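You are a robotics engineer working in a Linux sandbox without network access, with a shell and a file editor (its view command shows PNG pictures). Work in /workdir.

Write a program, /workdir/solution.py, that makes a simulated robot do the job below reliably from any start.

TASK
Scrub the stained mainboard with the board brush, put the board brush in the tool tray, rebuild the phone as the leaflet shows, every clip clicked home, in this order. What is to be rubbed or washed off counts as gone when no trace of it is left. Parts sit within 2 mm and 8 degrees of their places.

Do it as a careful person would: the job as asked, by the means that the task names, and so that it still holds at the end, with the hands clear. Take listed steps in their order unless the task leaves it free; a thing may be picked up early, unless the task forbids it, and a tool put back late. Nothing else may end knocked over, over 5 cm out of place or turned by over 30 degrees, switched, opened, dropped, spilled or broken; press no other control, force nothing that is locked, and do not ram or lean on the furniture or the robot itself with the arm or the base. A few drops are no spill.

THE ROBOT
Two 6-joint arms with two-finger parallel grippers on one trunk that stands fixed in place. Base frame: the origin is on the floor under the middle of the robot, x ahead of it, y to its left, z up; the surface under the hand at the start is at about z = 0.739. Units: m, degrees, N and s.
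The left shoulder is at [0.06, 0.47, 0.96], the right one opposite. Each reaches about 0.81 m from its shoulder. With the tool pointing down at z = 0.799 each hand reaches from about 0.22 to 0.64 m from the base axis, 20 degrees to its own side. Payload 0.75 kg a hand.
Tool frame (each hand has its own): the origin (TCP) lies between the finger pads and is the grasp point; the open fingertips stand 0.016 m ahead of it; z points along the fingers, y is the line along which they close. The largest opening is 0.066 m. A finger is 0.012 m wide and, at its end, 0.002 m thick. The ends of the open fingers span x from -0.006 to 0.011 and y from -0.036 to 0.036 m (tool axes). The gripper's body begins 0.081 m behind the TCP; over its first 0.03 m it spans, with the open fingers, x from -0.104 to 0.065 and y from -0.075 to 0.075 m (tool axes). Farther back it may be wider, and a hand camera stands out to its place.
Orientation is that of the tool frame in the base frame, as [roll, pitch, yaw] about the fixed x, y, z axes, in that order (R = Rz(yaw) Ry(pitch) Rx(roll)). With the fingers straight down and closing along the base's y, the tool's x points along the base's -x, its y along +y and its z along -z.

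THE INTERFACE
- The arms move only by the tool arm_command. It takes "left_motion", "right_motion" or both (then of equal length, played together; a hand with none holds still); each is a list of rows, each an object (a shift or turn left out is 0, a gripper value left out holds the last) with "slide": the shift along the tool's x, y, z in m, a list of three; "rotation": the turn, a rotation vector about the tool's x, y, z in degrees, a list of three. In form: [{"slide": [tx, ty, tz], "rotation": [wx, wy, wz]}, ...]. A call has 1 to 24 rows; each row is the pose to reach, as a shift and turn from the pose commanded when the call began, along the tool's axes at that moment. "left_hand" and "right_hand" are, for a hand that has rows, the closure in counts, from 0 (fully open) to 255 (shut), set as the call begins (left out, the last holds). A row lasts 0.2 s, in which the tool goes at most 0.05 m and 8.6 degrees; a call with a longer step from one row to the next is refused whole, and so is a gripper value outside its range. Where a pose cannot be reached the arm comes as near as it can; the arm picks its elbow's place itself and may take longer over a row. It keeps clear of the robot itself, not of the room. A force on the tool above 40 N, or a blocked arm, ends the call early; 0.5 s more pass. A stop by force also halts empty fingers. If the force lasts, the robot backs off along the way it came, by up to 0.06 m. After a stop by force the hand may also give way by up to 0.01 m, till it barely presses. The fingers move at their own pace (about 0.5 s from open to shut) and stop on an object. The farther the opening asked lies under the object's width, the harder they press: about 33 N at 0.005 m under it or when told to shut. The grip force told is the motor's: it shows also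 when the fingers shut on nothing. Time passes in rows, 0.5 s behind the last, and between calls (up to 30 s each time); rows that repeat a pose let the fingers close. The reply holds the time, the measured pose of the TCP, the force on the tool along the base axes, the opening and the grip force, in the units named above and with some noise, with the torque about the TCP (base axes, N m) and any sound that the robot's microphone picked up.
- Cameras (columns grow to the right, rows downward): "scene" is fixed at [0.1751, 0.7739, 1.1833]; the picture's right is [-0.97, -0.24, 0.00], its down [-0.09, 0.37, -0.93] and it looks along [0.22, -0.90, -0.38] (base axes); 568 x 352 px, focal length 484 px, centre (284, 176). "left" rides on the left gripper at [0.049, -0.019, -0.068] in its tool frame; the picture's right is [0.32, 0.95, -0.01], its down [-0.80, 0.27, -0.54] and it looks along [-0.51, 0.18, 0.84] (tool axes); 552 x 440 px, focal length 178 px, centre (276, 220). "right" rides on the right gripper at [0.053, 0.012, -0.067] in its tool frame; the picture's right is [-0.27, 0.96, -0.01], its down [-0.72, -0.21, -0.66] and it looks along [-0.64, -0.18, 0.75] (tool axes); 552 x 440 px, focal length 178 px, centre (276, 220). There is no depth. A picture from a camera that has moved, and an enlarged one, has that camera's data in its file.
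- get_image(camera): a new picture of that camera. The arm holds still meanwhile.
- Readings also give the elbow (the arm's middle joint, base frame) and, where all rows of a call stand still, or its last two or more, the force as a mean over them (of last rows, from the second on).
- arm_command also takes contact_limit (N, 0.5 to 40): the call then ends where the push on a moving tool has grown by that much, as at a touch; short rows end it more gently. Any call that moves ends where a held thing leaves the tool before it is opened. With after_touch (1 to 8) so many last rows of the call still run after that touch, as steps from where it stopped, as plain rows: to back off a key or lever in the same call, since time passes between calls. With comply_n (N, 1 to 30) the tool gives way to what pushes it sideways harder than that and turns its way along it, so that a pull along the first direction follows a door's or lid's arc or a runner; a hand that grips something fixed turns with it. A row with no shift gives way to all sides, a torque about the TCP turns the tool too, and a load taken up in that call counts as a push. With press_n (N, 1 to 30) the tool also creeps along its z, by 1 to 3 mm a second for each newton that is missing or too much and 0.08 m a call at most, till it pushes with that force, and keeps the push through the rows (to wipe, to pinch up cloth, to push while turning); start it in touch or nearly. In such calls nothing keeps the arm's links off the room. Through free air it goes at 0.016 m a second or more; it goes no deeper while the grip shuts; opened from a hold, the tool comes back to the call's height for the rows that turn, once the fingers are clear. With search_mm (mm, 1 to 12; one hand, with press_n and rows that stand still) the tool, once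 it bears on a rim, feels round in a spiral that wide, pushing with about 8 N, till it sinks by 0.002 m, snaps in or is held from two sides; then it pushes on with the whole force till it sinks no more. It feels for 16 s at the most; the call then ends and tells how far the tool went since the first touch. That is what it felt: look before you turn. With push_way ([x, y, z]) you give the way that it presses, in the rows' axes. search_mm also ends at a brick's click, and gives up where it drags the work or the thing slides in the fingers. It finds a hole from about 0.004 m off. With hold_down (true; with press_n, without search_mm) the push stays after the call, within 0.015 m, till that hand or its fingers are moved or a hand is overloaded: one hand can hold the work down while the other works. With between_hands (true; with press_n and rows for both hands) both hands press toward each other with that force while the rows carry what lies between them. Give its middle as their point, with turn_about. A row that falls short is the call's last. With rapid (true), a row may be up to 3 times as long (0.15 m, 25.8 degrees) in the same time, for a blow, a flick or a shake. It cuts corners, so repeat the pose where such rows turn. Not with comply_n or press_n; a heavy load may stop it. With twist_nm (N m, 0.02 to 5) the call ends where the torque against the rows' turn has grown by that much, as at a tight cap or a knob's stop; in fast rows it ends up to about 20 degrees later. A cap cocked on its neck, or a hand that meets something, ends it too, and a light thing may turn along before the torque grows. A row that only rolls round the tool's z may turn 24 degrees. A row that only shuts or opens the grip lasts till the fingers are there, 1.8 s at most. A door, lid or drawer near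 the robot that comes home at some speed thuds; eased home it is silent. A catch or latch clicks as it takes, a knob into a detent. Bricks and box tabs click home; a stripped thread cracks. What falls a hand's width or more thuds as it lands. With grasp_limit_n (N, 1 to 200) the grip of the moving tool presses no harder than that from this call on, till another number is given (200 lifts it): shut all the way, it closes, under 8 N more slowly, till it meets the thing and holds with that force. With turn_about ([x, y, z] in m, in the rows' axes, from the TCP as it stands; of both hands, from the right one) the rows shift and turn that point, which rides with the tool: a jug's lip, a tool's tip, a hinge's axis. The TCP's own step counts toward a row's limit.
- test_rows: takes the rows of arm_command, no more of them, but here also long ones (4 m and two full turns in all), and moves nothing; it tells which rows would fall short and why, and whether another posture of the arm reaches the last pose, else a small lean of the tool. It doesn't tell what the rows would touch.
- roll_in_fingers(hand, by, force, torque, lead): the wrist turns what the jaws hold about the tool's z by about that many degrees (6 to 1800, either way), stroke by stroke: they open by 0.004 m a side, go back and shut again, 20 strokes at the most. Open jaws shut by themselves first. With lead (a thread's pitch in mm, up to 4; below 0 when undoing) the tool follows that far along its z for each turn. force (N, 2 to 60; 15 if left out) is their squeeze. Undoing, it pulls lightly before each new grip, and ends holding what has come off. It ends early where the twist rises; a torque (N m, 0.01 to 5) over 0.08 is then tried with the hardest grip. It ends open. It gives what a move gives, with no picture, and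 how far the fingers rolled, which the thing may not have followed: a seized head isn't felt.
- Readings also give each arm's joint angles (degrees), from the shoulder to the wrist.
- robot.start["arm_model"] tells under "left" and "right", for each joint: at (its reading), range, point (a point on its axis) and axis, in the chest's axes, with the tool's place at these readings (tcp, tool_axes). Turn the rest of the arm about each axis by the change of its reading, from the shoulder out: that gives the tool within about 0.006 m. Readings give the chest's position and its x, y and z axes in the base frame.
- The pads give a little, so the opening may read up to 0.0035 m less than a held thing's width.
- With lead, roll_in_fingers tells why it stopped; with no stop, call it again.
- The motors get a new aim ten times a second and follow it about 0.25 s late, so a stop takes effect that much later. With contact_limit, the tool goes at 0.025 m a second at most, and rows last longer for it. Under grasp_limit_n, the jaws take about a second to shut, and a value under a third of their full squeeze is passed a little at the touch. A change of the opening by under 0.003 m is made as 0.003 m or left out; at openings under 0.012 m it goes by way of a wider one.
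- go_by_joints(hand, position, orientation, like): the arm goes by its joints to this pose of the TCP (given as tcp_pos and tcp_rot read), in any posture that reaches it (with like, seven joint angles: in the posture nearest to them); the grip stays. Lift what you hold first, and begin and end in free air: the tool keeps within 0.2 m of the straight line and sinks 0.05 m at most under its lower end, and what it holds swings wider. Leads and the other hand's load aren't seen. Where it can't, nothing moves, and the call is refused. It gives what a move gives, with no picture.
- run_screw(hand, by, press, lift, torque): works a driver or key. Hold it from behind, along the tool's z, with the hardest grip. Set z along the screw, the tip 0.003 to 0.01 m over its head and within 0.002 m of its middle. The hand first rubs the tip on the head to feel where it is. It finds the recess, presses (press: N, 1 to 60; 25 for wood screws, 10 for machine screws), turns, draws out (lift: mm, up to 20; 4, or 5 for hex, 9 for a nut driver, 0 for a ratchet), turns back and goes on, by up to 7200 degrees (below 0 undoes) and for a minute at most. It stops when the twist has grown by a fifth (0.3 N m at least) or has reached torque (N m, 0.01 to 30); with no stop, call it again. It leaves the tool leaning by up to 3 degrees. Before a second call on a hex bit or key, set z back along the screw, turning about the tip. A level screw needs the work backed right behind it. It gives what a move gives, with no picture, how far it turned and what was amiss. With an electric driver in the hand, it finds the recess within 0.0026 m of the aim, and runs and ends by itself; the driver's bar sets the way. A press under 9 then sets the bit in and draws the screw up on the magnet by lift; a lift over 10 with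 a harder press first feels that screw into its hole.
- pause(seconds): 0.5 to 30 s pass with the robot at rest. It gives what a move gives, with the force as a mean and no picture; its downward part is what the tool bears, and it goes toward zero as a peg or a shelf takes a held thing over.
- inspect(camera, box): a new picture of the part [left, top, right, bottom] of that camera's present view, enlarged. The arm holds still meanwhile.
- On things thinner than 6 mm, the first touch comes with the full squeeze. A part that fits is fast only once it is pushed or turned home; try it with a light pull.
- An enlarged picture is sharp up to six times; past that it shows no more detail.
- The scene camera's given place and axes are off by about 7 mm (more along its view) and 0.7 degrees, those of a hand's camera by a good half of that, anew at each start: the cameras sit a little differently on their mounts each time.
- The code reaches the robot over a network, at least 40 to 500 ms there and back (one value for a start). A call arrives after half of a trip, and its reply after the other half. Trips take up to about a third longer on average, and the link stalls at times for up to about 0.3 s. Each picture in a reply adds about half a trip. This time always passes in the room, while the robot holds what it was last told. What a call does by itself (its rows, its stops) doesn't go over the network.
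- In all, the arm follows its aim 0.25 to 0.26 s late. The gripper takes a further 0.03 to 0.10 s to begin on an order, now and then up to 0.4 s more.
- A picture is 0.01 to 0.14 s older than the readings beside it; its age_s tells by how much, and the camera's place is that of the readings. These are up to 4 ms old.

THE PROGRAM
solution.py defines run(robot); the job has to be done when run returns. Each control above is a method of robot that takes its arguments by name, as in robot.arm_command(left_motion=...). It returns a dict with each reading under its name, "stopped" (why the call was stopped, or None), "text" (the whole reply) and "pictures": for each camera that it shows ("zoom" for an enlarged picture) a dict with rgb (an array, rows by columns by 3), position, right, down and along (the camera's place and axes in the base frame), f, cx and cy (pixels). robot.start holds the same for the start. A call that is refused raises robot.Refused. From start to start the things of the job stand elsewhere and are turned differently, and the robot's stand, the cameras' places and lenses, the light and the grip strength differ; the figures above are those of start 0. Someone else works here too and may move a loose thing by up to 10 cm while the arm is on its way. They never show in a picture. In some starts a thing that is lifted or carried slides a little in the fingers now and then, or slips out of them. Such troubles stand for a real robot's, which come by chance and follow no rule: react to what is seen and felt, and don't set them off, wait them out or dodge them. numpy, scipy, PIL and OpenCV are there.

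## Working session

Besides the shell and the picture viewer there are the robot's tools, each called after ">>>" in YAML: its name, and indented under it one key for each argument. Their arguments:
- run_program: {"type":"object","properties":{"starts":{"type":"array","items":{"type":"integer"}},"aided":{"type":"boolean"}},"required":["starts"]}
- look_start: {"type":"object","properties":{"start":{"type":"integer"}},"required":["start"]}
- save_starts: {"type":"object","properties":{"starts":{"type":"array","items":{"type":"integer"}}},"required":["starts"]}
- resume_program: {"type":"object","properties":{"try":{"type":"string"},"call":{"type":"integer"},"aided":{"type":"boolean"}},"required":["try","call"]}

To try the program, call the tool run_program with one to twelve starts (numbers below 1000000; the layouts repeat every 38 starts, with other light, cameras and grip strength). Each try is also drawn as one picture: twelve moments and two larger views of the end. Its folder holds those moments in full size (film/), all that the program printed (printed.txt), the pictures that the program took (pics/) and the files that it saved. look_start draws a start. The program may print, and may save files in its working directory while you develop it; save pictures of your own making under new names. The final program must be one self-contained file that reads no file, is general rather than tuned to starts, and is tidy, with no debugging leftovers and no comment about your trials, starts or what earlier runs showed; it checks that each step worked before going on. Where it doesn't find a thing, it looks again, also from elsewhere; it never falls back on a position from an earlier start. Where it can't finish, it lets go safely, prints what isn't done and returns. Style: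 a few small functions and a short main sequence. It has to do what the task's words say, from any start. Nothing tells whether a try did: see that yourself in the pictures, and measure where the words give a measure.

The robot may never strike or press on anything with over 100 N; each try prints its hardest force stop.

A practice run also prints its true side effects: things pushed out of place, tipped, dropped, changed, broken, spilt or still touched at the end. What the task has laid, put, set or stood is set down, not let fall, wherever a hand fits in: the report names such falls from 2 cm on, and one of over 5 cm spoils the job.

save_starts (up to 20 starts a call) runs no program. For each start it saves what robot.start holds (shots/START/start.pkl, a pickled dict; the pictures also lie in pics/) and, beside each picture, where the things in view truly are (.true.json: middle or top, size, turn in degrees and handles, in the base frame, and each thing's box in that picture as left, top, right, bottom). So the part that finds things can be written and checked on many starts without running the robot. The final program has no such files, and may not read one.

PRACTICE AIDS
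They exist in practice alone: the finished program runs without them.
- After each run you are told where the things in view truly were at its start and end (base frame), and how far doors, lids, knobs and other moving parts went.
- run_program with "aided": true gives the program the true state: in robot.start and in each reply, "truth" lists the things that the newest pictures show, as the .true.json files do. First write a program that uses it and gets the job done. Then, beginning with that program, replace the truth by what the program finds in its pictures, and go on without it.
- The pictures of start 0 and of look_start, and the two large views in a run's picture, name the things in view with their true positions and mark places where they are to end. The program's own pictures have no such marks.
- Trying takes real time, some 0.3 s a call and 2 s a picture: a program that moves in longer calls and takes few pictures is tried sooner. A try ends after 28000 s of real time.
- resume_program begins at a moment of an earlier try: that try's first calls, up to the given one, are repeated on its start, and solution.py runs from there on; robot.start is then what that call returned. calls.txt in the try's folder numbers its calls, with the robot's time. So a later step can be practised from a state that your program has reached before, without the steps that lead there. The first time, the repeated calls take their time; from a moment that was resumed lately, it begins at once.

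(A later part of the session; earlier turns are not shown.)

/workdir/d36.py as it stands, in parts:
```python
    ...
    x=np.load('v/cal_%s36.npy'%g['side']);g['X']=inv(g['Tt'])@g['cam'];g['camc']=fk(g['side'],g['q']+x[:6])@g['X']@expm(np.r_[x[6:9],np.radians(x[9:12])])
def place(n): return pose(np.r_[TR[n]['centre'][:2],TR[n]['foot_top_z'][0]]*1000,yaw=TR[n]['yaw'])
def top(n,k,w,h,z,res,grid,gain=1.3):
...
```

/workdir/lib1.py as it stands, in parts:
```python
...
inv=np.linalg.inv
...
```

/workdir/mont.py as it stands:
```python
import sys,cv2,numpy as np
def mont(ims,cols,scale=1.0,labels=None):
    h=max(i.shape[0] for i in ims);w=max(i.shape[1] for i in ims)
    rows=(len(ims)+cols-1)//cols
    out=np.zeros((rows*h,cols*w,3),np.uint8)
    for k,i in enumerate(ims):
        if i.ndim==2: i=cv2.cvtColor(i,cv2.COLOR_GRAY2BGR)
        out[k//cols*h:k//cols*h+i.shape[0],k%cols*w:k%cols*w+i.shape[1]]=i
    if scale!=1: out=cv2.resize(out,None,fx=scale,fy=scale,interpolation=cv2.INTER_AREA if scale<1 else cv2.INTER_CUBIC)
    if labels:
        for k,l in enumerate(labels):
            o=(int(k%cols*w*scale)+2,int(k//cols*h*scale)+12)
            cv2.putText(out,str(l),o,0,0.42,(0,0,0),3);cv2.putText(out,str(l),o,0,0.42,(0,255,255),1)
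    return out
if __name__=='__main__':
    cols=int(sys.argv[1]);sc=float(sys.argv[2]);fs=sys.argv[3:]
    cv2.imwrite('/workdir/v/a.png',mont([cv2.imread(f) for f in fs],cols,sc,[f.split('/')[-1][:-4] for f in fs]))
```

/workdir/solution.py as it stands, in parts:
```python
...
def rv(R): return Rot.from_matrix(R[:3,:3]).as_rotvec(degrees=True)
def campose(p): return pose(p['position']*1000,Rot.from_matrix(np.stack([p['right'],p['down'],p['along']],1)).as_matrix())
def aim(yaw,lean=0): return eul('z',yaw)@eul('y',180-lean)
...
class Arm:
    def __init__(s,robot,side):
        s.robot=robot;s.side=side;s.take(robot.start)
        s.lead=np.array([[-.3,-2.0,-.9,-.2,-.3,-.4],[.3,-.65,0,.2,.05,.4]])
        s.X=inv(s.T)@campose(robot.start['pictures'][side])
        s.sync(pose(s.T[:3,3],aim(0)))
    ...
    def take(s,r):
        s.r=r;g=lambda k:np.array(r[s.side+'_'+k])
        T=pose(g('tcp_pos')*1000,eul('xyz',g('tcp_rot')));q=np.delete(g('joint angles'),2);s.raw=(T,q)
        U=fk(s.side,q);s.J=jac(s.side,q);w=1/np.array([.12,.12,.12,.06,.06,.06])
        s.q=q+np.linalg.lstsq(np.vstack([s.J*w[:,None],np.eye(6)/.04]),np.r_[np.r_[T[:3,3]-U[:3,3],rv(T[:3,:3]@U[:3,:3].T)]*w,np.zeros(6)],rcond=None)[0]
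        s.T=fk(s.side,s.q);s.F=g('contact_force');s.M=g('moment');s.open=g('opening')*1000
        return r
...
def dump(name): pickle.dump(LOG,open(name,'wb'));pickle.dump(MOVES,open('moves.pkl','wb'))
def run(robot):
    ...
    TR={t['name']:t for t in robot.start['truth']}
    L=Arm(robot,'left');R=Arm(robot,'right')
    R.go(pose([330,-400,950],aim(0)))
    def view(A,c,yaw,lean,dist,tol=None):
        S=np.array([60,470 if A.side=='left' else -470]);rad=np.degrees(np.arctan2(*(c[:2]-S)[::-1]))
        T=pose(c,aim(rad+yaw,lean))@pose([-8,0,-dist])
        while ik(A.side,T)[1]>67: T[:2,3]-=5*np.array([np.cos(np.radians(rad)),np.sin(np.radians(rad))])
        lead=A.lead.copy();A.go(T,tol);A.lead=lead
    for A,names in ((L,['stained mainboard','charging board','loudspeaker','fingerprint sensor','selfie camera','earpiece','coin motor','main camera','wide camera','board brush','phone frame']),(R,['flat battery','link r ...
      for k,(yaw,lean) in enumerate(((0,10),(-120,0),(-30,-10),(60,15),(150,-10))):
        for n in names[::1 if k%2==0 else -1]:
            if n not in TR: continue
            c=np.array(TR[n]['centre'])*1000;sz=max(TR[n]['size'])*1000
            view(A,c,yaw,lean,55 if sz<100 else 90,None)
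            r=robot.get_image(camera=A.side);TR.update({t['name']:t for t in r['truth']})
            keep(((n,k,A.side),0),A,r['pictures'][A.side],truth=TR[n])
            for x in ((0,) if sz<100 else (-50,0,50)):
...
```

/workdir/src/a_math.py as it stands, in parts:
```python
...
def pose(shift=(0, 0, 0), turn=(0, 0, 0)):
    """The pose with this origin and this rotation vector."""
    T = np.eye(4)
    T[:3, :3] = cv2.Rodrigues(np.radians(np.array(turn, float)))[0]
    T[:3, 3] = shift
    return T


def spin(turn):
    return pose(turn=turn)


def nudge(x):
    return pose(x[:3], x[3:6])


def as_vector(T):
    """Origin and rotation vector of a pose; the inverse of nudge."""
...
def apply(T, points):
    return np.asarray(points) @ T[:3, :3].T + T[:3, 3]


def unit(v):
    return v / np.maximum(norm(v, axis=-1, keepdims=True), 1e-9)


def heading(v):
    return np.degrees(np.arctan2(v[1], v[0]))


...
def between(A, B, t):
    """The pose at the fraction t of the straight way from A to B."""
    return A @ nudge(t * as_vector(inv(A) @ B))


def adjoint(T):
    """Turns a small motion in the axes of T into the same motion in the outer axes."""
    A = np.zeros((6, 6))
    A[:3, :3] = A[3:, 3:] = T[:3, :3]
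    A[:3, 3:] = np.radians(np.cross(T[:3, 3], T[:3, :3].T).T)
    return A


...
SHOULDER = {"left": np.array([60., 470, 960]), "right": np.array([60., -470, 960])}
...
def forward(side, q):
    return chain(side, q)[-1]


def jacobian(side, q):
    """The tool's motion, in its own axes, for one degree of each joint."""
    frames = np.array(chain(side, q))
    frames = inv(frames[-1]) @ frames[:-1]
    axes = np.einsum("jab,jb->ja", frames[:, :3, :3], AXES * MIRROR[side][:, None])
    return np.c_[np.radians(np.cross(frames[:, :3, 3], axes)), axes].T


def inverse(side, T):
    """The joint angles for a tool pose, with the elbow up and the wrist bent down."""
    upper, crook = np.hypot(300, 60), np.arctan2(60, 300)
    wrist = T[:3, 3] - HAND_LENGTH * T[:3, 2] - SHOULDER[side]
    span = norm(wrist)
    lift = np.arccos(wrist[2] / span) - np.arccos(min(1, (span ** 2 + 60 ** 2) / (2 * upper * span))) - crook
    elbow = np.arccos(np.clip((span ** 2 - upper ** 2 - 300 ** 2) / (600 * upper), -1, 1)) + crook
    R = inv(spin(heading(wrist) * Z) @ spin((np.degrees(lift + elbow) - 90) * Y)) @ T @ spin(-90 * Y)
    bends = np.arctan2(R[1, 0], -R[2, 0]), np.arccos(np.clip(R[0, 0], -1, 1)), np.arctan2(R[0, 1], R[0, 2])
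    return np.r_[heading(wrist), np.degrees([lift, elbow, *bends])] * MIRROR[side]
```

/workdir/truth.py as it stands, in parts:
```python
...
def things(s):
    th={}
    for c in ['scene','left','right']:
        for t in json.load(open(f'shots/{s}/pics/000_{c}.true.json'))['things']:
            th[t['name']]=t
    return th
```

```bash
cd /workdir && cat > b9.py <<'E'
import sys,pickle;sys.path.insert(0,'src')
from a_math import *
np.set_printoptions(precision=3,suppress=True,linewidth=160)
for f in ('runs/012_start36','runs/011_start7','runs/010_start36'):
  M=pickle.load(open(f+'/moves.pkl','rb'))
  for side in('left','right'):
    D=[];T=[];Q=[]
    for m in M:
        if m[0]!=side: continue
        qc,q,F,Mo=m[1:5];R=forward(side,q)[:3,:3];J=jacobian(side,q)
        T.append(np.degrees(J[:3].T@(R.T@F))/1000+J[3:].T@(R.T@Mo));D.append(qc-q);Q.append(q)
    if len(D)<20: continue
    D,T,Q=map(np.array,(D,T,Q));r=np.radians(Q);print(f,side,len(D))
    for j in range(6):
        A=np.c_[D[:,j],np.ones(len(D))]
        if j in(1,2) and '012' in f: A=np.c_[A,np.sin(r[:,1]+.2),np.sin(r[:,1]+r[:,2])]
        c=np.linalg.lstsq(A,T[:,j],rcond=None)[0];print('  ',j,c,'res %.3f'%(T[:,j]-A@c).std(),'tau',np.percentile(T[:,j],[2,50,98]),'d',np.percentile(D[:,j],[2,50,98]))
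E
python3 b9.py
```

```text
runs/012_start36 left 64
   0 [-0.623  0.049] res 0.380 tau [-0.832  0.061  0.813] d [-0.532 -0.206  0.594]
   1 [ 0.073 -0.268  0.428  0.739] res 0.622 tau [-0.984  0.49   1.873] d [-2.222 -1.015 -0.262]
   2 [-5.223  3.048  4.059 -9.354] res 1.349 tau [-3.472 -0.438  4.164] d [-1.277 -0.419  0.312]
   3 [0.054 0.011] res 0.176 tau [-0.33  -0.003  0.346] d [-0.374 -0.027  0.282]
   4 [3.611 0.214] res 1.777 tau [-2.745 -0.475  2.984] d [-0.507 -0.053  0.448]
   5 [-0.162  0.012] res 0.056 tau [-0.125  0.005  0.132] d [-0.406  0.037  0.553]
runs/012_start36 right 41
   0 [-0.748  0.088] res 0.461 tau [-1.002  0.187  1.185] d [-0.523 -0.256  0.492]
   1 [ 0.749 -2.375  1.333  3.353] res 0.694 tau [-0.759  0.692  2.541] d [-2.286 -1.668 -0.044]
   2 [ -1.453 -22.799   2.753  21.343] res 2.848 tau [-4.419 -1.55   4.991] d [-2.273 -0.419  0.795]
   3 [ 0.259 -0.012] res 0.145 tau [-0.357  0.001  0.287] d [-0.194  0.056  0.352]
   4 [-0.777  0.033] res 2.993 tau [-3.928 -1.645  4.226] d [-1.049 -0.03   0.757]
   5 [-0.196  0.013] res 0.051 tau [-0.144 -0.009  0.143] d [-0.63   0.131  0.528]
runs/011_start7 right 119
   0 [-1.03   0.043] res 0.291 tau [-0.556  0.092  0.776] d [-0.397  0.041  0.066]
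   1 [-3.17  -3.555] res 0.932 tau [-2.505 -0.506  1.777] d [-1.412 -1.049 -0.447]
   2 [-1.937 -0.614] res 1.618 tau [-2.577 -0.227  3.539] d [-0.887 -0.356  0.372]
   3 [-0.282  0.029] res 0.112 tau [-0.164  0.04   0.28 ] d [-0.348 -0.069  0.242]
   4 [-2.312 -0.166] res 0.895 tau [-1.504  0.091  2.519] d [-0.718 -0.142  0.229]
   5 [0.042 0.003] res 0.048 tau [-0.073  0.002  0.11 ] d [-0.2    0.029  0.399]
runs/010_start36 right 148
   0 [-0.639  0.038] res 0.269 tau [-0.442  0.102  0.634] d [-0.419 -0.062  0.018]
   1 [-2.938 -3.406] res 0.963 tau [-2.353 -0.304  2.058] d [-1.234 -1.061 -0.431]
   2 [-2.486 -1.538] res 1.660 tau [-3.069 -0.733  3.596] d [-0.859 -0.5    0.317]
   3 [-0.478  0.028] res 0.101 tau [-0.149  0.058  0.302] d [-0.406 -0.049  0.152]
   4 [-3.114 -0.472] res 0.827 tau [-1.999 -0.353  2.258] d [-0.579 -0.068  0.348]
   5 [-0.19   0.037] res 0.058 tau [-0.079  0.032  0.171] d [-0.471  0.004  0.208]
```

```bash
cd /workdir && cat > b9.py <<'E'
import sys,pickle;sys.path.insert(0,'src')
from a_math import *
np.set_printoptions(precision=3,suppress=True,linewidth=160)
for f in sys.argv[1:]:
  M=pickle.load(open(f+'/moves.pkl','rb'))
  for side in('left','right'):
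    A=[];B=[]
    for m in M:
        if m[0]!=side: continue
        qc,q,F,Mo=m[1:5];R=forward(side,q)[:3,:3];J=jacobian(side,q);J=np.r_[np.degrees(R@J[:3])/1000,R@J[3:]]
        Ji=-inv(J.T);r=np.radians(q)
        A.append(np.c_[Ji*(qc-q),Ji[:,1:3],Ji[:,4]]);B.append(np.r_[F,Mo])
    if len(A)<20: continue
    A=np.array(A);B=np.array(B)
    c=np.linalg.lstsq(A[:,:3].reshape(-1,9),B[:,:3].ravel(),rcond=None)[0]
    print(f,side,'kp',c[:6]*57.3,c[6:],'res',(B-A@c).std(0),B.std(0))
E
python3 b9.py runs/012_start36 runs/011_start7 runs/010_start36
```

```text
runs/012_start36 left kp [ 20.335 218.    -18.669 260.187 -55.949  10.513] [ 2.565 -1.25  -0.982] res [4.351 2.952 2.758 1.162 1.338 0.259] [8.842 5.473 2.925 0.063 0.102 0.072]
runs/012_start36 right kp [  24.402  151.516  -35.925 1202.083  -12.925   -2.573] [ 0.027 -3.489 -2.77 ] res [7.392 5.29  2.318 3.155 2.669 0.456] [12.785  8.913  2.333  0.073  0.078  0.088]
runs/011_start7 right kp [  57.91    23.216   69.313 -220.681 -198.234   -1.214] [ 1.724  1.197 -0.103] res [2.813 2.878 2.222 1.014 0.975 0.104] [3.917 3.818 1.522 0.086 0.081 0.05 ]
runs/010_start36 right kp [  30.724   26.047   76.063 -155.684 -215.294    2.144] [-1.14  -0.953 -2.133] res [2.558 2.492 2.541 1.087 1.199 0.072] [4.119 4.071 1.434 0.066 0.078 0.06 ]
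```

```bash
cd /workdir && cat > src/b_shapes.py <<'E'


# ------------------------------------------------------------------ shapes
# A thing is a list of prisms: (outline, or outline and holes; foot; top; colour).
# A foot of None is a flat face, a colour of None is shiny metal.

def rect(x0, x1, y0, y1, radius=0):
    if not radius:
        return np.array([[x1, y1], [x0, y1], [x0, y0], [x1, y0]], float)
    a = np.radians(np.arange(4)[:, None] * 90 + np.linspace(0, 90, 5))
    centres = rect(x0 + radius, x1 - radius, y0 + radius, y1 - radius)
    return (centres[:, None] + radius * np.stack([np.cos(a), np.sin(a)], -1)).reshape(-1, 2)


def box(length, width, x=0, y=0, radius=0):
    return rect(x - length / 2, x + length / 2, y - width / 2, y + width / 2, radius)


def disc(diameter, x=0, y=0):
    a = np.arange(32) * np.pi / 16
    return np.stack([x + diameter / 2 * np.cos(a), y + diameter / 2 * np.sin(a)], -1)


def polygon(*numbers):
    return np.array(numbers, float).reshape(-1, 2)


def rings(outline):
    return outline if isinstance(outline, list) else [outline]


def shifted(prisms, by):
    return [([ring + by[:2] for ring in rings(outline)], None if foot is None else foot + by[2], top + by[2], colour)
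            for outline, foot, top, colour in prisms]


class Shape:
    """Points along the edges of some prisms, and a height map that tells which of them an eye sees."""
    CELL = 0.07

    def __init__(self, prisms):
        self.prisms = prisms = sorted(prisms, key=lambda prism: prism[2])
        extent = np.ptp(np.concatenate([rings(prism[0])[0] for prism in prisms]), axis=0).max()
        self.step = np.clip(extent / 60, 0.5, 1.5)
        points, ways = [], []
        for outline, foot, top, _ in prisms:
            for ring in rings(outline):
                sides = np.roll(ring, -1, 0) - ring
                ends = np.cumsum(norm(sides, axis=1))
                along = np.arange(self.step / 2, ends[-1], self.step)
                i = np.searchsorted(ends, along)
                flat = ring[i] + sides[i] + unit(sides[i]) * (along - ends[i])[:, None]
                for z in [top] if foot is None else [top, foot]:
                    points.append(np.c_[flat, np.full(len(i), z)])
                    ways.append(np.c_[unit(sides[i]), np.zeros(len(i))])
        self.points, self.ways = np.concatenate(points), np.concatenate(ways)
        self.low, self.high = self.points.min(0), self.points.max(0)
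        self.labels = np.zeros(self.cell(self.high + 1).astype(int)[::-1], np.uint8)
        for label, prism in enumerate(prisms, 1):
            cv2.fillPoly(self.labels, [np.int32(self.cell(ring) * 16) for ring in rings(prism[0])], label, shift=4)
        self.tops = np.array([-1e3] + [prism[2] for prism in prisms])
        self.colours = np.log(12 + np.array([np.full(3, np.nan if c is None else c, float)
                                             for c in [None] + [prism[3] for prism in prisms]]))

    def cell(self, points):
        return (points[..., :2] - self.low[:2] + 1) / self.CELL

    def label(self, points):
        i = (self.cell(points) + 0.5).astype(int)
        rows, columns = self.labels.shape
        return self.labels[i[..., 1].clip(0, rows - 1), i[..., 0].clip(0, columns - 1)]

    def cast(self, eye, points):
        """For the rays through these points: the prism hit, whether on its side, and at what height."""
        z = np.unique(np.r_[np.arange(self.low[2], self.high[2], 0.25), self.tops[1:]])[::-1]
        labels = self.label(eye[:2] + (points - eye)[:, None, :2] * ((z - eye[2]) / (points[:, 2:] - eye[2]))[..., None])
        hit = self.tops[labels] >= z - 1e-6
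        first = hit.argmax(1)
        label = np.where(hit.any(1), labels[np.arange(len(points)), first], 0)
        return label, self.tops[label] > z[first] + 1e-3, np.where(label > 0, z[first], -1e3)

    def edges(self, eye):
        """The edge points that the eye sees, their directions and the change of colour across them."""
        across = 0.17 * unit(np.cross(self.points - eye, self.ways))
        (a, side_a, z_a), (b, side_b, z_b) = self.cast(eye, self.points - across), self.cast(eye, self.points + across)
        z = self.points[:, 2]
        seen = (((a != b) | (side_a != side_b)) & ~(side_a & side_b)
                & (abs(np.maximum(z_a, z_b) - z) < 0.7) & (np.minimum(z_a, z_b) < z + 0.05))
        return self.points[seen], self.ways[seen], (self.colours[b] - self.colours[a])[seen]


TIP = np.array([3.2, 0, 17.0])      # the middle of the shut fingers' end, in the tool's axes
BLADE_END = TIP + [[5, 1.6, 0], [5, 0, 0], [-5, 0, 0], [-5, 1.6, 0]]
BLADE_TAPER = np.array([[.202, .437, -1], [.123, .089, -1], [-.328, .086, -1], [-.25, .437, -1]])


class Fingers:
    """The outline of the two finger blades at one opening."""
    step = 1.0

    def __init__(self, opening):
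        self.opening = opening

    def blades(self, length):
        corners = np.r_[BLADE_END, BLADE_END + length * BLADE_TAPER] + self.opening / 2 * Y
        return [corners, corners * [1, -1, 1]]

    def edges(self, eye):
        points, ways = [], []
        for corners in self.blades(16):
            for a, b in corners[[[0, 4], [0, 1], [1, 5], [1, 2], [2, 6]]]:
                side = (corners - eye) @ unit(np.cross(a - eye, b - a))
                if side.min() > -0.05 or side.max() < 0.05:
                    for along in np.arange(0.8, norm(b - a) - 0.6, self.step):
                        points.append(a + along * unit(b - a))
                        ways.append(-np.sign(side.sum()) * unit(b - a))
        return np.array(points), np.array(ways), np.ones((len(points), 3))


# --------------------------------------------------------------- the phone
# Each part's axes are those of the phone once it is in: x from the cameras to the charging port.

BLACK, DARK, GREY, PLATE, WHITE = 25, 48, 130, 170, 230
TEAL, GREEN, BLUE = (35, 85, 105), (40, 110, 65), (55, 90, 170)
GOLD, ORANGE, COPPER = (190, 160, 60), (210, 125, 55), (170, 115, 55)
FLOOR = 3.4         # the inside of the frame, over the top of the jig
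JIG, POST, TRAY = 20.0, 13.0, 4.0   # heights over the table

FRAME = (
    [(box(193.3, 109.3, radius=1), None, -0.1, 70), (box(147, 65, radius=3.5), None, FLOOR, GREY),
     ([box(152, 70, radius=6), box(147, 65, radius=3.5)], None, 8.8, DARK),
     (rect(-52, -32, -22, 6), None, FLOOR + .02, ORANGE),
     (rect(-20, 46, -19, -9), None, FLOOR + .02, WHITE), (rect(-20, 46, 17, 27), None, FLOOR + .02, WHITE)]
    + [prism for corner in rect(-1, 1, -1, 1) for prism in (
        (disc(5.9, 89, 47) * corner, None, 0.9, PLATE),
        (polygon(61, 36, 77, 36, 77, 20, 82, 20, 82, 41, 61, 41) * corner, -0.1, 6.5, COPPER))]
    + [([box(length + 2, width + 2, x, y), box(length, width, x, y)], FLOOR, FLOOR + 1.8, 35)
       for length, width, x, y in ((14, 14, -63.5, 22), (12, 12, -48, 22), (9, 9, -67, 6.5),
                                   (8.5, 15, -67, -8), (11, 11, -67, -24))]
    + [(rect(*rib), FLOOR, FLOOR + 2.4, 35)
       for rib in ((-60.3, -59.3, -32.5, 12.8), (-25.55, -24.55, -25, 32.5), (51, 52, -25, 32.5),
                   (-25, 51, -25, -24), (52, 73.5, 3.5, 4.5))])


def camera(width, body, barrel, height, lens, colour):
    return [(box(width, width), 0, body, colour), (disc(barrel), body, height, DARK),
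            (disc(lens), None, height + .02, BLACK)]


def capped(outline, height, colour, cap, cap_colour):
    return [(outline, 0, height, colour), (cap, None, height + .02, cap_colour)]


PRISMS = {
    "selfie camera": camera(7.9, 2.6, 5.8, 4.8, 3.7, DARK),
    "coin motor": capped(disc(9.8), 3.6, None, disc(7.5), BLUE),
    "earpiece": capped(box(7.4, 13.8, radius=.5), 3.5, DARK, box(4.4, 10), PLATE),
    "wide camera": camera(10.8, 4.4, 8.7, 6.2, 5.1, GOLD),
    "main camera": camera(12.8, 4.5, 10.2, 6.6, 6.2, None),
    "stained mainboard": [
        (polygon(3.65, 32, -10.3, 32, -10.3, 13.1, -29.15, 13.1, -29.15, -32, 29.15, -32, 29.15, -25, 3.65, -25),
         None, 1.6, TEAL),
        (box(10.25, 14.6, -3.5, 22.05), 1.6, 2.8, PLATE), (box(12.7, 12.7, -19.45, -22), 1.6, 2.85, PLATE),
        (box(11.65, 3.9, -19.9, 8.9), 1.6, 2.6, GOLD), (box(5.2, 4.6, 24.85, -28.45), 1.6, 2.7, DARK)],
    "loudspeaker": capped(box(19.9, 26.4, radius=3), 4.4, DARK, box(12.95, 17.95), PLATE),
    "charging board": [
        (box(19.8, 34.7, radius=3), None, 1.6, GREEN), (box(4.9, 5.9, -5.5, 10.9), 1.6, 2.4, GOLD),
        (box(6.1, 4.5, -5.5, -13.7), 1.6, 2.55, DARK), (box(7.4, 8.7, 6.05, 10.5, 1), 1.6, 3.2, PLATE)],
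    "flat battery": capped(box(73.8, 54.8, radius=.5), 4.4, DARK, rect(-36.9, -30.15, -27.4, 27.4), GOLD),
    "link ribbon": [(box(54.2, 6), None, 1.4, ORANGE)] + [(box(5.9, 6, x), 0, 1.5, None) for x in (-30.05, 30.05)],
    "board shield": [
        (polygon(16.1, 29.8, 2.5, 29.8, 2.5, 12.9, -16.1, 12.9, -16.1, -29.8, 16.1, -29.8), 0, 1.1, PLATE),
        ([disc(14, 6.2), disc(12.5, 6.2)], None, 1.25, DARK)]
    + [(box(2.2, .5, x, y), None, 1.25, DARK) for x, y in ((12.7, 26.9), (12.7, -26.9), (-12.7, -26.9), (-12.7, 9.95))],
    "fingerprint sensor": capped(disc(11.8), 1.7, None, disc(10.35), BLUE),
    "back cover": [([box(150.4, 69.2, radius=6), rect(-69.85, -41.2, 14.75, 28.65, 1), disc(12.9, -35.55)],
                    None, 1.6, BLUE)],
    "camera bezel": [(box(33.9, 19, radius=4), 0, 1.65, DARK)]
    + [prism for x in (-7.95, 7.95) for prism in ((disc(11.1, x), None, 2, PLATE), (disc(8.35, x), None, 2.02, BLACK))],
}
E
cat > src/c_vision.py <<'E'


# ------------------------------------------------------------------ seeing

def camera_pose(picture):
    T = pose(np.array(picture["position"]) * 1000)
    T[:3, :3] = Rotation.from_matrix(np.stack([picture[axis] for axis in ("right", "down", "along")], 1)).as_matrix()
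    return T


class View:
    """Pictures that one camera took without moving. Points are in the camera's axes."""

    def __init__(self):
        self.pictures, self.screens = [], []

    def add(self, picture):
        image = cv2.GaussianBlur(np.float32(picture["rgb"]), (0, 0), 0.7) + 12
        self.pictures.append((picture["f"], np.array([picture["cx"], picture["cy"]]) - 0.5, image))
        self.pictures.sort(key=lambda p: -p[0])

    def screen_off(self, bodies):
        """Leave out what lies behind these convex bodies."""
        self.screens = []
        for corners in bodies:
            corners = np.c_[corners[:, :2], corners[:, 2].clip(3)]
            hull = corners[cv2.convexHull(np.float32(corners[:, :2] / corners[:, 2:]), returnPoints=False)[:, 0]]
            self.screens.append(unit(np.cross(np.roll(hull, -1, 0), hull)))

    def clear(self, points, margin=0.5):
        free = points[:, 2] > 10
        for normals in self.screens:
            free &= (points @ normals.T).max(1) > margin
        return free

    def sample(self, points):
        """The colours at rows of points, each row from the sharpest picture that holds it, and its focal length."""
        rays = points[..., :2] / np.maximum(points[..., 2:], 1)
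        colours, focal = np.full(points.shape, 12, np.float32), np.zeros(len(points))
        for f, centre, image in self.pictures:
            pixels = np.float32(rays * f + centre)
            inside = (focal == 0) & ((pixels > 1) & (pixels < np.array(image.shape[1::-1]) - 2)).all((1, 2))
            if inside.any():
                colours[inside], focal[inside] = cv2.remap(image, pixels[inside], None, cv2.INTER_LINEAR), f
        return colours, focal


class Edges:
    """How well the pictures show each edge point of a shape, at steps across the edge."""

    def __init__(self, view, edges, T, reach, step):
        points, ways, change = (part[view.clear(apply(T, edges[0]))] for part in edges)
        seen, along = apply(T, points), ways @ T[:3, :3].T
        across = unit(np.cross(seen, along))
        self.step, self.offsets = step, step * np.arange(-round(reach / step), round(reach / step) + 1)
        line = seen[:, None] + across[:, None] * self.offsets[:, None]
        colours, focal = view.sample(np.concatenate([line + s * along[:, None] for s in (-.3, 0, .3)], 1))
        ok = focal > 0
        colours = colours[ok].reshape(-1, 3, len(self.offsets), 3).mean(1)
        slope = 3 * gaussian_filter1d(colours, 1.2, axis=1, order=1, mode="nearest")
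        self.pixel = seen[ok, 2] / focal[ok]
        contrast = slope / colours * np.maximum(1, self.pixel / step)[:, None, None]
        expected = np.nan_to_num(change[ok])[:, None]
        fitting = np.where(norm(expected, axis=2) > 0.5, (1.5 * (unit(contrast) * unit(expected)).sum(2) + .3).clip(0, 1), 1)
        power = (contrast ** 2).sum(2)
        self.score, self.strength = fitting * power / (power + 0.2 ** 2), fitting * norm(slope, axis=2)
        self.weight = np.where(norm(change[ok], axis=1) < 0.3, 0.3, 1)
        across = across[ok] @ T[:3, :3]
        self.slopes = np.c_[across, np.radians(np.cross(points[ok], across))]

    def nearest(self, spread):
        """The offset of the likeliest edge at each point, and its score."""
        m, rows = self.strength, np.arange(len(self.strength))
        peak = np.pad((m[:, 1:-1] > m[:, :-2]) & (m[:, 1:-1] >= m[:, 2:]), ((0, 0), (1, 1)))
        merit = peak * self.score * np.sqrt(m) * np.exp(-0.5 * (self.offsets / spread) ** 2)
        k = merit.argmax(1).clip(1, len(self.offsets) - 2)
        a, b, c = m[rows, k - 1], m[rows, k], m[rows, k + 1]
        return (self.offsets[k] + self.step * (0.5 * (a - c) / (a - 2 * b + c - 1e-9)).clip(-1, 1),
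                (peak * self.score)[rows, k])

    def best_move(self, covariance):
        """A random search, within the prior, for the small motion that puts most points on edges."""
        random, root = np.random.default_rng(0), np.linalg.cholesky(covariance)
        some = np.arange(0, len(self.score), len(self.score) // 300 + 1)
        slopes = self.slopes[some] @ root / self.step
        typical = np.sqrt((slopes ** 2).sum(1).mean())
        best = np.zeros((1, 6))
        for spread in (1.3, 0.6, 0.3, 0.15):
            score = gaussian_filter1d(self.score[some], max(0.5, typical * spread / 5), axis=1) * self.weight[some, None]
            tries = np.r_[best, best[np.arange(1200) % len(best)] + spread * random.normal(size=(1200, 6))]
            k = (tries @ slopes.T + len(self.offsets) / 2).astype(int).clip(0, len(self.offsets) - 1)
            merit = score[np.arange(len(some)), k].mean(1) - 0.002 * (tries ** 2).sum(1)
            best = tries[np.argsort(-merit)[:12]]
        return root @ best[0]


def fit(view, shape, T, covariance):
    """Match a shape near the pose T. Gives the motion from T, its information matrix and the share of edges found."""
    visible, prior = shape.edges(inv(T)[:3, 3]), inv(covariance)
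    edges = Edges(view, visible, T, 1, 1)
    if len(edges.pixel) < 12:
        return np.zeros(6), np.zeros((6, 6)), 0.0
    fine = max(0.12, np.percentile(edges.pixel, 25))
    doubt = np.sqrt(np.einsum("na,ab,nb->n", edges.slopes, covariance, edges.slopes).mean())
    move = Edges(view, visible, T, 3.5 * doubt + 3 * fine, max(fine, doubt / 12)).best_move(covariance)
    for reach in (max(6 * fine, doubt / 2), 5 * fine, 4 * fine, 3.5 * fine):
        edges = Edges(view, visible, T @ nudge(move), reach + fine, max(0.7 * fine, reach / 10))
        offset, score = edges.nearest(reach / 1.5)
        noise = np.hypot(0.07, 0.3 * edges.pixel) * np.sqrt(5 / shape.step)
        step = np.zeros(6)
        for _ in range(4):
            found = score / (1 + ((offset - edges.slopes @ step) / (reach / 2)) ** 2) ** 2
            weighted = edges.slopes.T * (found * edges.weight / noise ** 2)
            step = np.linalg.solve(weighted @ edges.slopes + prior, weighted @ offset - prior @ move)
        move = as_vector(nudge(move) @ nudge(step))
    return move, weighted @ edges.slopes, found @ edges.weight / max(edges.weight.sum(), 10)


class Thing:
    """Something whose pose is tracked: in the room, or in the tool's axes while a hand holds it."""

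    def __init__(self, name, shape):
        self.name, self.shape, self.pose, self.hand, self.slot = name, shape, None, None, None


class Belief:
    """A Kalman filter over the arms' errors, the height of the table and the poses of things."""
    # per arm: six joint offsets, three sags, a shift of the shoulder and the camera's seat
    ARM_DOUBT = np.array([.7, 1.5, 2, 2.5, 2.5, 2, .7, 1.2, .4, 2, 2, 2, 2.5, 2.5, 4, .3, .3, .3])
    ARM_DRIFT = np.array([0, 0, 0, .04, .04, .04, 0, 0, 0, .25, .25, .25, 0, 0, 0, 0, 0, 0])
    READING = np.diag([.1, .1, .1, .04, .04, .04]) ** 2

    def __init__(self, table):
        self.state, self.covariance, self.things = np.array([table], float), np.array([[12.0 ** 2]]), []

    @property
    def table(self):
        return self.state[0]

    def reserve(self, doubt):
        slot = np.arange(len(self.state), len(self.state) + len(doubt))
        self.state, self.covariance = np.pad(self.state, (0, len(slot))), np.pad(self.covariance, (0, len(slot)))
        self.loosen(slot, doubt)
        return slot

    def loosen(self, slot, doubt):
        self.covariance[slot, slot] += np.square(doubt)

    def put(self, thing, T, doubt, hand=None):
        """Start a thing afresh. In the room, the doubt of its height counts from the table."""
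        if thing.slot is None:
            thing.slot = self.reserve(np.zeros(6))
            self.things.append(thing)
        thing.pose, thing.hand, P = T, hand, self.covariance
        P[thing.slot], P[:, thing.slot] = 0, 0
        if hand is None:
            P[thing.slot[:3]] = np.outer(T[2, :3], P[0])
            P[:, thing.slot[:3]] = np.outer(P[:, 0], T[2, :3])
        self.loosen(thing.slot, doubt)

    def expect(self, arm, thing):
        """The thing's pose before the arm's camera, how that depends on the state, and its covariance."""
        T = inv(arm.mount if thing.hand is arm else arm.eye) @ thing.pose
        H = np.zeros((6, len(self.state)))
        H[:, thing.slot], H[:, arm.slot[12:]] = np.eye(6), -adjoint(inv(T))
        noise = 1e-2 * self.READING
        if thing.hand is not arm:
            from_tool = adjoint(inv(arm.mount @ T))
            H[:, arm.slot[:12]] = -from_tool @ arm.sensitivity()
            noise = from_tool @ self.READING @ from_tool.T
        return T, H, H @ self.covariance @ H.T + noise

    def observe(self, arm, view, thing, least=0.35):
        """Match a thing in a view and learn from it if it is there. Gives the share of its edges found, or 0."""
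        T, H, S = self.expect(arm, thing)
        move, information, quality = fit(view, thing.shape, T, S)
        surprise = np.sqrt(move @ inv(S) @ move)
        DEBUG.fit(arm, view, thing, T, S, move, quality, surprise)
        if quality < least or surprise > 7:
            return 0
        self.update(H, S, move, information)
        return quality

    def update(self, H, S, move, information):
        PH = self.covariance @ H.T
        change = PH @ np.linalg.solve(S, move)
        self.covariance -= PH @ information @ inv(np.eye(6) + S @ information) @ PH.T
        self.covariance = (self.covariance + self.covariance.T) / 2
        self.state += change
        for thing in self.things:
            thing.pose = thing.pose @ nudge(change[thing.slot])
E
cat > src/e_arm.py <<'E'


# -------------------------------------------------------------------- arms

class Trouble(Exception):
    """A step did not work."""


def hand_pose(tip, yaw, lean=0):
    """The tool pose with the fingertips there, pointing down and leaning toward the heading yaw."""
    return pose(tip, yaw * Z) @ spin((180 - lean) * Y) @ pose(-TIP)


class Arm:
    """One arm, commanded joint by joint so that its sag and friction can be allowed for."""
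    SAG = np.array([0, -1.2, -.4, 0, -.13, 0])          # command minus angle, in the middle of the friction
    FRICTION = np.array([.3, .6, .45, .2, .17, .4])     # half the width of the dead band
    STIFFNESS = np.radians([43, 265, 227, 10, 37, 10.4]) * 1000     # N mm per degree
    LIFT_LIMIT = 69.9

    def __init__(self, robot, belief, side):
        self.robot, self.belief, self.side = robot, belief, side
        self.slot, self.load, self.sounds = belief.reserve(belief.ARM_DOUBT), None, []
        self.read(robot.start)
        picture = robot.start["pictures"][side]
        self.focal, self.middle = picture["f"], np.array([picture["cx"], picture["cy"]])
        self.given_mount, self.mount_readings = inv(forward(side, self.q)) @ camera_pose(picture), []
        self.command = self.q + self.SAG
        self.fingers = Thing("fingers", None)
        belief.put(self.fingers, np.eye(4), np.zeros(6), self)

    # what is known about it

    def read(self, reply):
        def value(name):
            return np.array(reply[f"{self.side}_{name}"], float)
        self.q = np.delete(value("joint angles"), 2)
        self.poses = [pose(value("tcp_pos") * 1000,
                           Rotation.from_euler("xyz", value("tcp_rot"), degrees=True).as_rotvec(degrees=True))]
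        self.angles, self.force, self.opening = self.q, value("contact_force"), 1000 * value("opening")
        self.squeeze, self.reply, self.view = value("finger_force"), reply, View()
        self.fuse()

    def fuse(self):
        """The joint angles that agree best with all readings taken at this posture."""
        back = inv(forward(self.side, self.angles))
        weight = np.sqrt(len(self.poses)) / np.array([.12, .12, .12, .05, .05, .05])
        miss = np.mean([as_vector(back @ T) for T in self.poses], 0)
        A = np.r_[jacobian(self.side, self.angles) * weight[:, None], np.eye(6) / 0.04]
        self.q = self.angles + np.linalg.lstsq(A, np.r_[miss * weight, np.zeros(6)], rcond=None)[0]

    @staticmethod
    def bending(q):
        """How each offset and sag of the error model shows in the joints."""
        levers = np.sin(np.radians([q[1] + 11, q[1] + q[2], q[1] + q[2] + q[4]])) - [.85, .95, 0]
        return np.c_[np.eye(6), np.eye(6)[:, [1, 2, 4]] * levers]

    def sensitivity(self):
        J = jacobian(self.side, self.q + self.offsets(self.q))
        return np.c_[J @ self.bending(self.q), np.r_[self.tool[:3, :3].T, np.zeros((3, 3))]]

    def offsets(self, q):
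        return self.bending(q) @ self.belief.state[self.slot[:9]]

    def pose_at(self, q):
        return pose(self.belief.state[self.slot[9:12]]) @ forward(self.side, q + self.offsets(q))

    def joints_for(self, T):
        q = inverse(self.side, pose(-self.belief.state[self.slot[9:12]]) @ T)
        return q - self.offsets(q - self.offsets(q))

    @property
    def tool(self):
        return self.pose_at(self.q)

    @property
    def tip(self):
        return apply(self.tool, TIP)

    @property
    def mount(self):
        return self.given_mount @ nudge(self.belief.state[self.slot[12:]])

    @property
    def eye(self):
        return self.tool @ self.mount

    # its camera

    def snap(self, point=None, size=0):
        """Add a picture to the view from this posture: whole, or enlarged to a patch of that size at the point."""
        if point is None:
            picture = self.robot.get_image(camera=self.side)["pictures"][self.side]
        else:
            seen = apply(inv(self.eye), point)
            scale = self.focal / max(seen[2], 10)
            half = self.middle * np.clip(size * scale / (2 * self.middle[1]), 1 / 6, 1)
            centre = np.clip(seen[:2] * scale + self.middle, half, 2 * self.middle - half)
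            box = [float(v) for v in np.r_[centre - half, centre + half]]
            picture = self.robot.inspect(camera=self.side, box=box)["pictures"]["zoom"]
        told = camera_pose(picture) @ inv(self.given_mount)
        self.mount_readings.append(as_vector(inv(told) @ self.poses[0]))
        self.poses.append(told @ nudge(np.mean(self.mount_readings, 0)))
        self.fuse()
        self.view.add(picture)
        DEBUG.picture(self, picture)

    def see(self, thing, least=0.35):
        """Match a thing in the pictures taken at this posture."""
        bodies = [] if thing is self.fingers else Fingers(self.opening).blades(60)
        if self.load and self.load is not thing:
            bodies.append(apply(self.load.pose, self.load.shape.points))
        self.view.screen_off([apply(inv(self.mount), body) for body in bodies])
        return self.belief.observe(self, self.view, thing, least)

    # its motion

    def swing(self, T):
        """Go through free air by the joints. This also sets the command to a known pose."""
        q = self.joints_for(T) + self.SAG
        aim = forward(self.side, q)
        angles = Rotation.from_matrix(aim[:3, :3]).as_euler("xyz", degrees=True)
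        self.read(self.robot.go_by_joints(hand=self.side, position=list(aim[:3, 3] / 1000), orientation=list(angles)))
        self.command = q

    def send(self, commands, opening=None, **options):
        """Play rows of joint commands."""
        if opening is not None:
            options[f"{self.side}_hand"] = int(round(255 * np.clip(1 - opening / 66, 0, 1)))
        commands = np.array(commands)
        commands[:, 1] = commands[:, 1].clip(max=self.LIFT_LIMIT)
        for first in range(0, len(commands), 24):
            chunk, back = commands[first:first + 24], inv(forward(self.side, self.command))
            moves = [as_vector(back @ forward(self.side, q)) for q in chunk]
            options[f"{self.side}_motion"] = [{"slide": list(m[:3] / 1000), "rotation": list(m[3:])} for m in moves]
            self.read(self.robot.arm_command(**options))
            self.command = chunk[-1]
            DEBUG.move(self)

    def grip(self, opening, rows=3, **options):
        self.send([self.command] * rows, opening, **options)

    def follow(self, path, bias=0, **options):
        """Lead each joint through these angles, its command ahead by its friction."""
        q, commands = self.q, []
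        for goal in path:
            moving = abs(goal - q) > [.015, .01, .01, .06, .03, .15]
            commands.append(np.where(moving, goal + np.sign(goal - q) * self.FRICTION + bias, q) + self.SAG)
            q = np.where(moving, goal, q)
        self.send(commands, **options)

    def go(self, *goals, pace=35, **options):
        """Move the tool in straight lines through these poses, easing into the last."""
        start, path = self.tool, []
        for goal in goals:
            move = as_vector(inv(start) @ goal)
            n = int(max(norm(move[:3]) / pace, norm(move[3:]) / 6)) + 1
            steps = np.r_[1:n, n - .4, n] if goal is goals[-1] else np.r_[1:n + 1]
            path += [self.joints_for(between(start, goal, step / n)) for step in steps]
            start = goal
        self.follow(path, **options)
E
cat > src/z_debug.py <<'E'


import pickle, time, re, os
np.set_printoptions(precision=2, suppress=True, linewidth=200)


def draw_fit(view, shape, T, T0=None, size=300, label=''):
    P = shape.edges(inv(T)[:3, 3])[0]
    C = apply(T, P); P = P[view.clear(C)]; C = apply(T, P)
    best = None
    for f, c, im in view.pictures:
        u = C[:, :2] / C[:, 2:] * f + c
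        ok = ((u > 0) & (u < im.shape[1::-1])).all(1)
        if best is None or ok.sum() * f > best[0]: best = (ok.sum() * f, f, c, im, u[ok])
    _, f, c, im, u = best
    lo, hi = (u.min(0), u.max(0)) if len(u) else (np.zeros(2), np.array(im.shape[1::-1]))
    w = min(max((hi - lo).max() * 1.15 + 40, 60), 552); k = size / w; o = (lo + hi) / 2 - w / 2
    out = cv2.warpAffine(np.uint8(255 * ((im[..., ::-1] - 12).clip(0, 255) / 255) ** .75), np.c_[np.eye(2) * k, -o * k], (size, size), flags=cv2.INTER_CUBIC)
    for TT, col, st in ((T0, (0, 0, 255), 4), (T, (0, 255, 0), 1)):
        if TT is None: continue
        C = apply(TT, P[::st])
        for x, y in np.round((C[:, :2] / C[:, 2:] * f + c - o) * k).astype(int):
            if 0 <= x < size and 0 <= y < size: out[y, x] = col
    cv2.putText(out, label, (2, 11), 0, .38, (0, 0, 0), 3); cv2.putText(out, label, (2, 11), 0, .38, (0, 255, 255), 1)
    return out


class DEBUG:
    n = 0; npic = 0; calls = 0; log = None; txt = None

    @classmethod
    def keep(c, *a):
        if c.log is None: c.log = open('log.pkl', 'wb')
        pickle.dump(a, c.log); c.log.flush()

    @classmethod
    def say(c, *a):
        if c.txt is None: c.txt = open('log.txt', 'w')
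        print('[%d]' % c.calls, *a, file=c.txt, flush=True)

    @classmethod
    def picture(c, arm, p):
        c.npic += 1
        arm.view.ids = getattr(arm.view, 'ids', []) + [c.npic]
        c.keep('pic', c.npic, p['f'], p['cx'], p['cy'], cv2.imencode('.jpg', p['rgb'][..., ::-1], [cv2.IMWRITE_JPEG_QUALITY, 95])[1], arm.side, arm.q, arm.eye, arm.mount, arm.opening, arm.belief.table)

    @classmethod
    def fit(c, arm, view, thing, T, S, move, quality, surprise):
        c.n += 1
        c.say('  fit', c.n, 'pic', c.npic, arm.side[0], thing.name, 'held' if thing.hand else '', 'q %.2f s %.1f' % (quality, surprise), move, 'sd', np.sqrt(np.diag(S)))
        im = draw_fit(view, thing.shape, T @ nudge(move), T, label='%d %s q%.2f s%.1f' % (c.n, thing.name, quality, surprise))
        c.keep('fit', c.n, thing.name, view.ids, view.screens, T, S, move, quality, surprise, cv2.imencode('.png', im)[1], arm.side, arm.q, bool(thing.hand))

    @classmethod
    def move(c, arm):
        r = arm.reply
        c.keep('move', c.calls, arm.side, arm.command, arm.q, arm.force, arm.tool, r['time_s'])
        extra = [l for l in r['text'].split('\n') if not re.match(r'(time_s|left_|right_|chest)', l) and l.strip()]
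        if r['stopped'] or extra: c.say('  TEXT', r['stopped'], extra)

    @classmethod
    def wrap(c, robot):
        class W:
            start = robot.start; Refused = robot.Refused
            def __getattr__(s, name):
                def f(**k):
                    r = getattr(robot, name)(**k); c.calls += 1
                    if 'truth' in r: c.truth.update({t['name']: t for t in r['truth']})
                    return r
                return f
        c.truth = {t['name']: t for t in robot.start.get('truth', [])}
        return W()
E
cat > mk.sh <<'E'
#!/bin/bash
# usage: mk.sh experiment.py
cd /workdir; cat src/a_math.py src/b_shapes.py src/c_vision.py src/e_arm.py src/z_debug.py "$@" > solution.py; python3 -c "import solution"
E
chmod +x mk.sh
cat > x_common.py <<'E'
say=DEBUG.say
def tpose(n):
    t=DEBUG.truth[n];return pose(np.r_[t['centre'][:2],t['foot_top_z'][0]]*1000,t['yaw']*Z)
def radial(A,p): return heading(p-SHOULDER[A.side])
def reachable(A,T,lim=66):
    while A.joints_for(T)[1]>lim: T=pose(-5*unit((T[:3,3]-SHOULDER[A.side])*[1,1,0]))@T
    return T
def viewpose(A,p,yaw,lean,dist): return reachable(A,hand_pose(p,radial(A,p)+yaw,lean)@pose([-8,0,-dist]))
def park(A): A.swing(hand_pose([330,400 if A.side=='left' else -400,930],0))
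def calib_fingers(A,p):
    A.go(viewpose(A,p,0,0,70))
    for o in (66,20*66/255*4,40*66/255):
        A.grip(o);A.fingers.shape=Fingers(round(o/66*255)*66/255-.1)
        for y in ((-1,1) if o>30 else (0,)): A.snap(apply(A.tool,TIP+[0,y*o/2,-5]),45)
        A.see(A.fingers)
def calib_frame(A,F):
    c=F.pose[:3,3]
    for yaw,lean,d in ((0,10,130),(-70,0,90),(60,15,70),(0,35,70),(0,-10,60)):
        A.go(viewpose(A,c,yaw,lean,d),opening=66)
        for x in(-45,45): A.snap(apply(F.pose,[x,0,0]),110)
        A.see(F)
def setup(robot,sides='lr'):
    robot=DEBUG.wrap(robot);B=Belief(741)
    L=Arm(robot,B,'left');R=Arm(robot,B,'right')
    F=Thing('phone frame',Shape(FRAME));T=tpose('phone frame');B.state[0]=T[2,3]-JIG;B.covariance[0,0]=1
    B.put(F,T,[.5,.5,0,.02,.02,.5])
    for A,O,n in((R,L,'large parts tray'),(L,R,'small parts tray')):
        if A.side[0] not in sides: continue
        park(O);A.swing(viewpose(A,tpose(n)[:3,3],0,0,200));A.snap()
        calib_fingers(A,np.array([330,150 if A is L else -150,B.table]));calib_frame(A,F)
        say('cal',B.state[A.slot],B.table,as_vector(F.pose))
    return robot,B,L,R,F
E
cat > x1.py <<'E'
def run(robot):
    robot,B,L,R,F=setup(robot,'l');A=L
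    print(A.reply['text'])
    p=apply(F.pose,[10,4,FLOOR]);T=hand_pose(p,radial(A,p))
    A.go(pose(30*Z)@T,opening=0)
    for j,st,n in((3,.06,14),(4,.06,14),(0,.03,18),(2,.06,16),(1,.06,18)):
      for s in(1,-1):
        A.send([A.q+A.SAG]);q0=A.q.copy();c0=A.command.copy();o=[]
        for i in range(1,n):
            A.send([c0+np.eye(6)[j]*s*st*i]);o.append(A.q-q0)
        o=np.array(o);print(j,s,o[:,j],'others',abs(o).max(0))
    for lean in(0,30):
        T=hand_pose(p,radial(A,p),lean);A.go(pose(20*Z)@T);A.go(pose((2+5*np.sin(np.radians(lean)))*Z)@T)
        q=A.joints_for(pose(5*np.sin(np.radians(lean))*Z)@T)
        for f in(-3,0,2,4,6,9,12,16,20,25,15,5,0):
            tau=np.degrees(jacobian(A.side,q)[:3].T@(T[:3,:3].T@(-f*Z)))
            c=q+A.SAG+tau/A.STIFFNESS;A.send([(c+A.command)/2,c,c])
            A.snap(p,90);Tm,H,S=B.expect(A,F);A.view.screen_off([apply(inv(A.mount),b) for b in Fingers(0).blades(60)]);mv,_,ql=fit(A.view,F.shape,Tm,S+np.diag([4,4,4,1,1,1.]))
            print(lean,f,'tip',apply(inv(F.pose),A.tip),'seen',apply(inv(A.mount@Tm@nudge(mv)),TIP),'%.2f'%ql,'F',A.force,'d',A.command-A.q-A.SAG)
            if A.reply['stopped']: break
        A.go(pose(20*Z)@T)
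E
./mk.sh x_common.py x1.py
cat > lg.py <<'E'
"""python3 lg.py RUN fits a b | pics a b | pic list"""
import sys,pickle,glob,cv2,numpy as np
from mont import mont
def rundir(r): return sorted(glob.glob('/workdir/runs/'+(r if '_' in r else '%03d_*'%int(r))))[0]
def load(r):
    f=open(rundir(r)+'/log.pkl','rb');L=[]
    try:
        while 1: L.append(pickle.load(f))
    except Exception: return L
def ids(a):
    o=[]
    for s in a.split(','):
        p=list(map(int,s.split('-')));o+=range(p[0],p[-1]+1)
    return o
if __name__=='__main__':
    L=load(sys.argv[1]);I=ids(sys.argv[3]);sc=float(sys.argv[4]) if len(sys.argv)>4 else 1
    if sys.argv[2]=='fits':
        ims=[cv2.imdecode(l[10],1) for l in L if l[0]=='fit' and l[1] in I];out=mont(ims,min(len(ims),int(1600/300/sc)),sc)
    else:
        P=[l for l in L if l[0]=='pic' and l[1] in I];out=mont([np.uint8(255*(cv2.imdecode(l[5],1)/255)**.8) for l in P],min(len(P),int(1700/552/sc)),sc,[l[1] for l in P])
    cv2.imwrite('/workdir/v/a.png',out)
E
```

```text
(no output)
```

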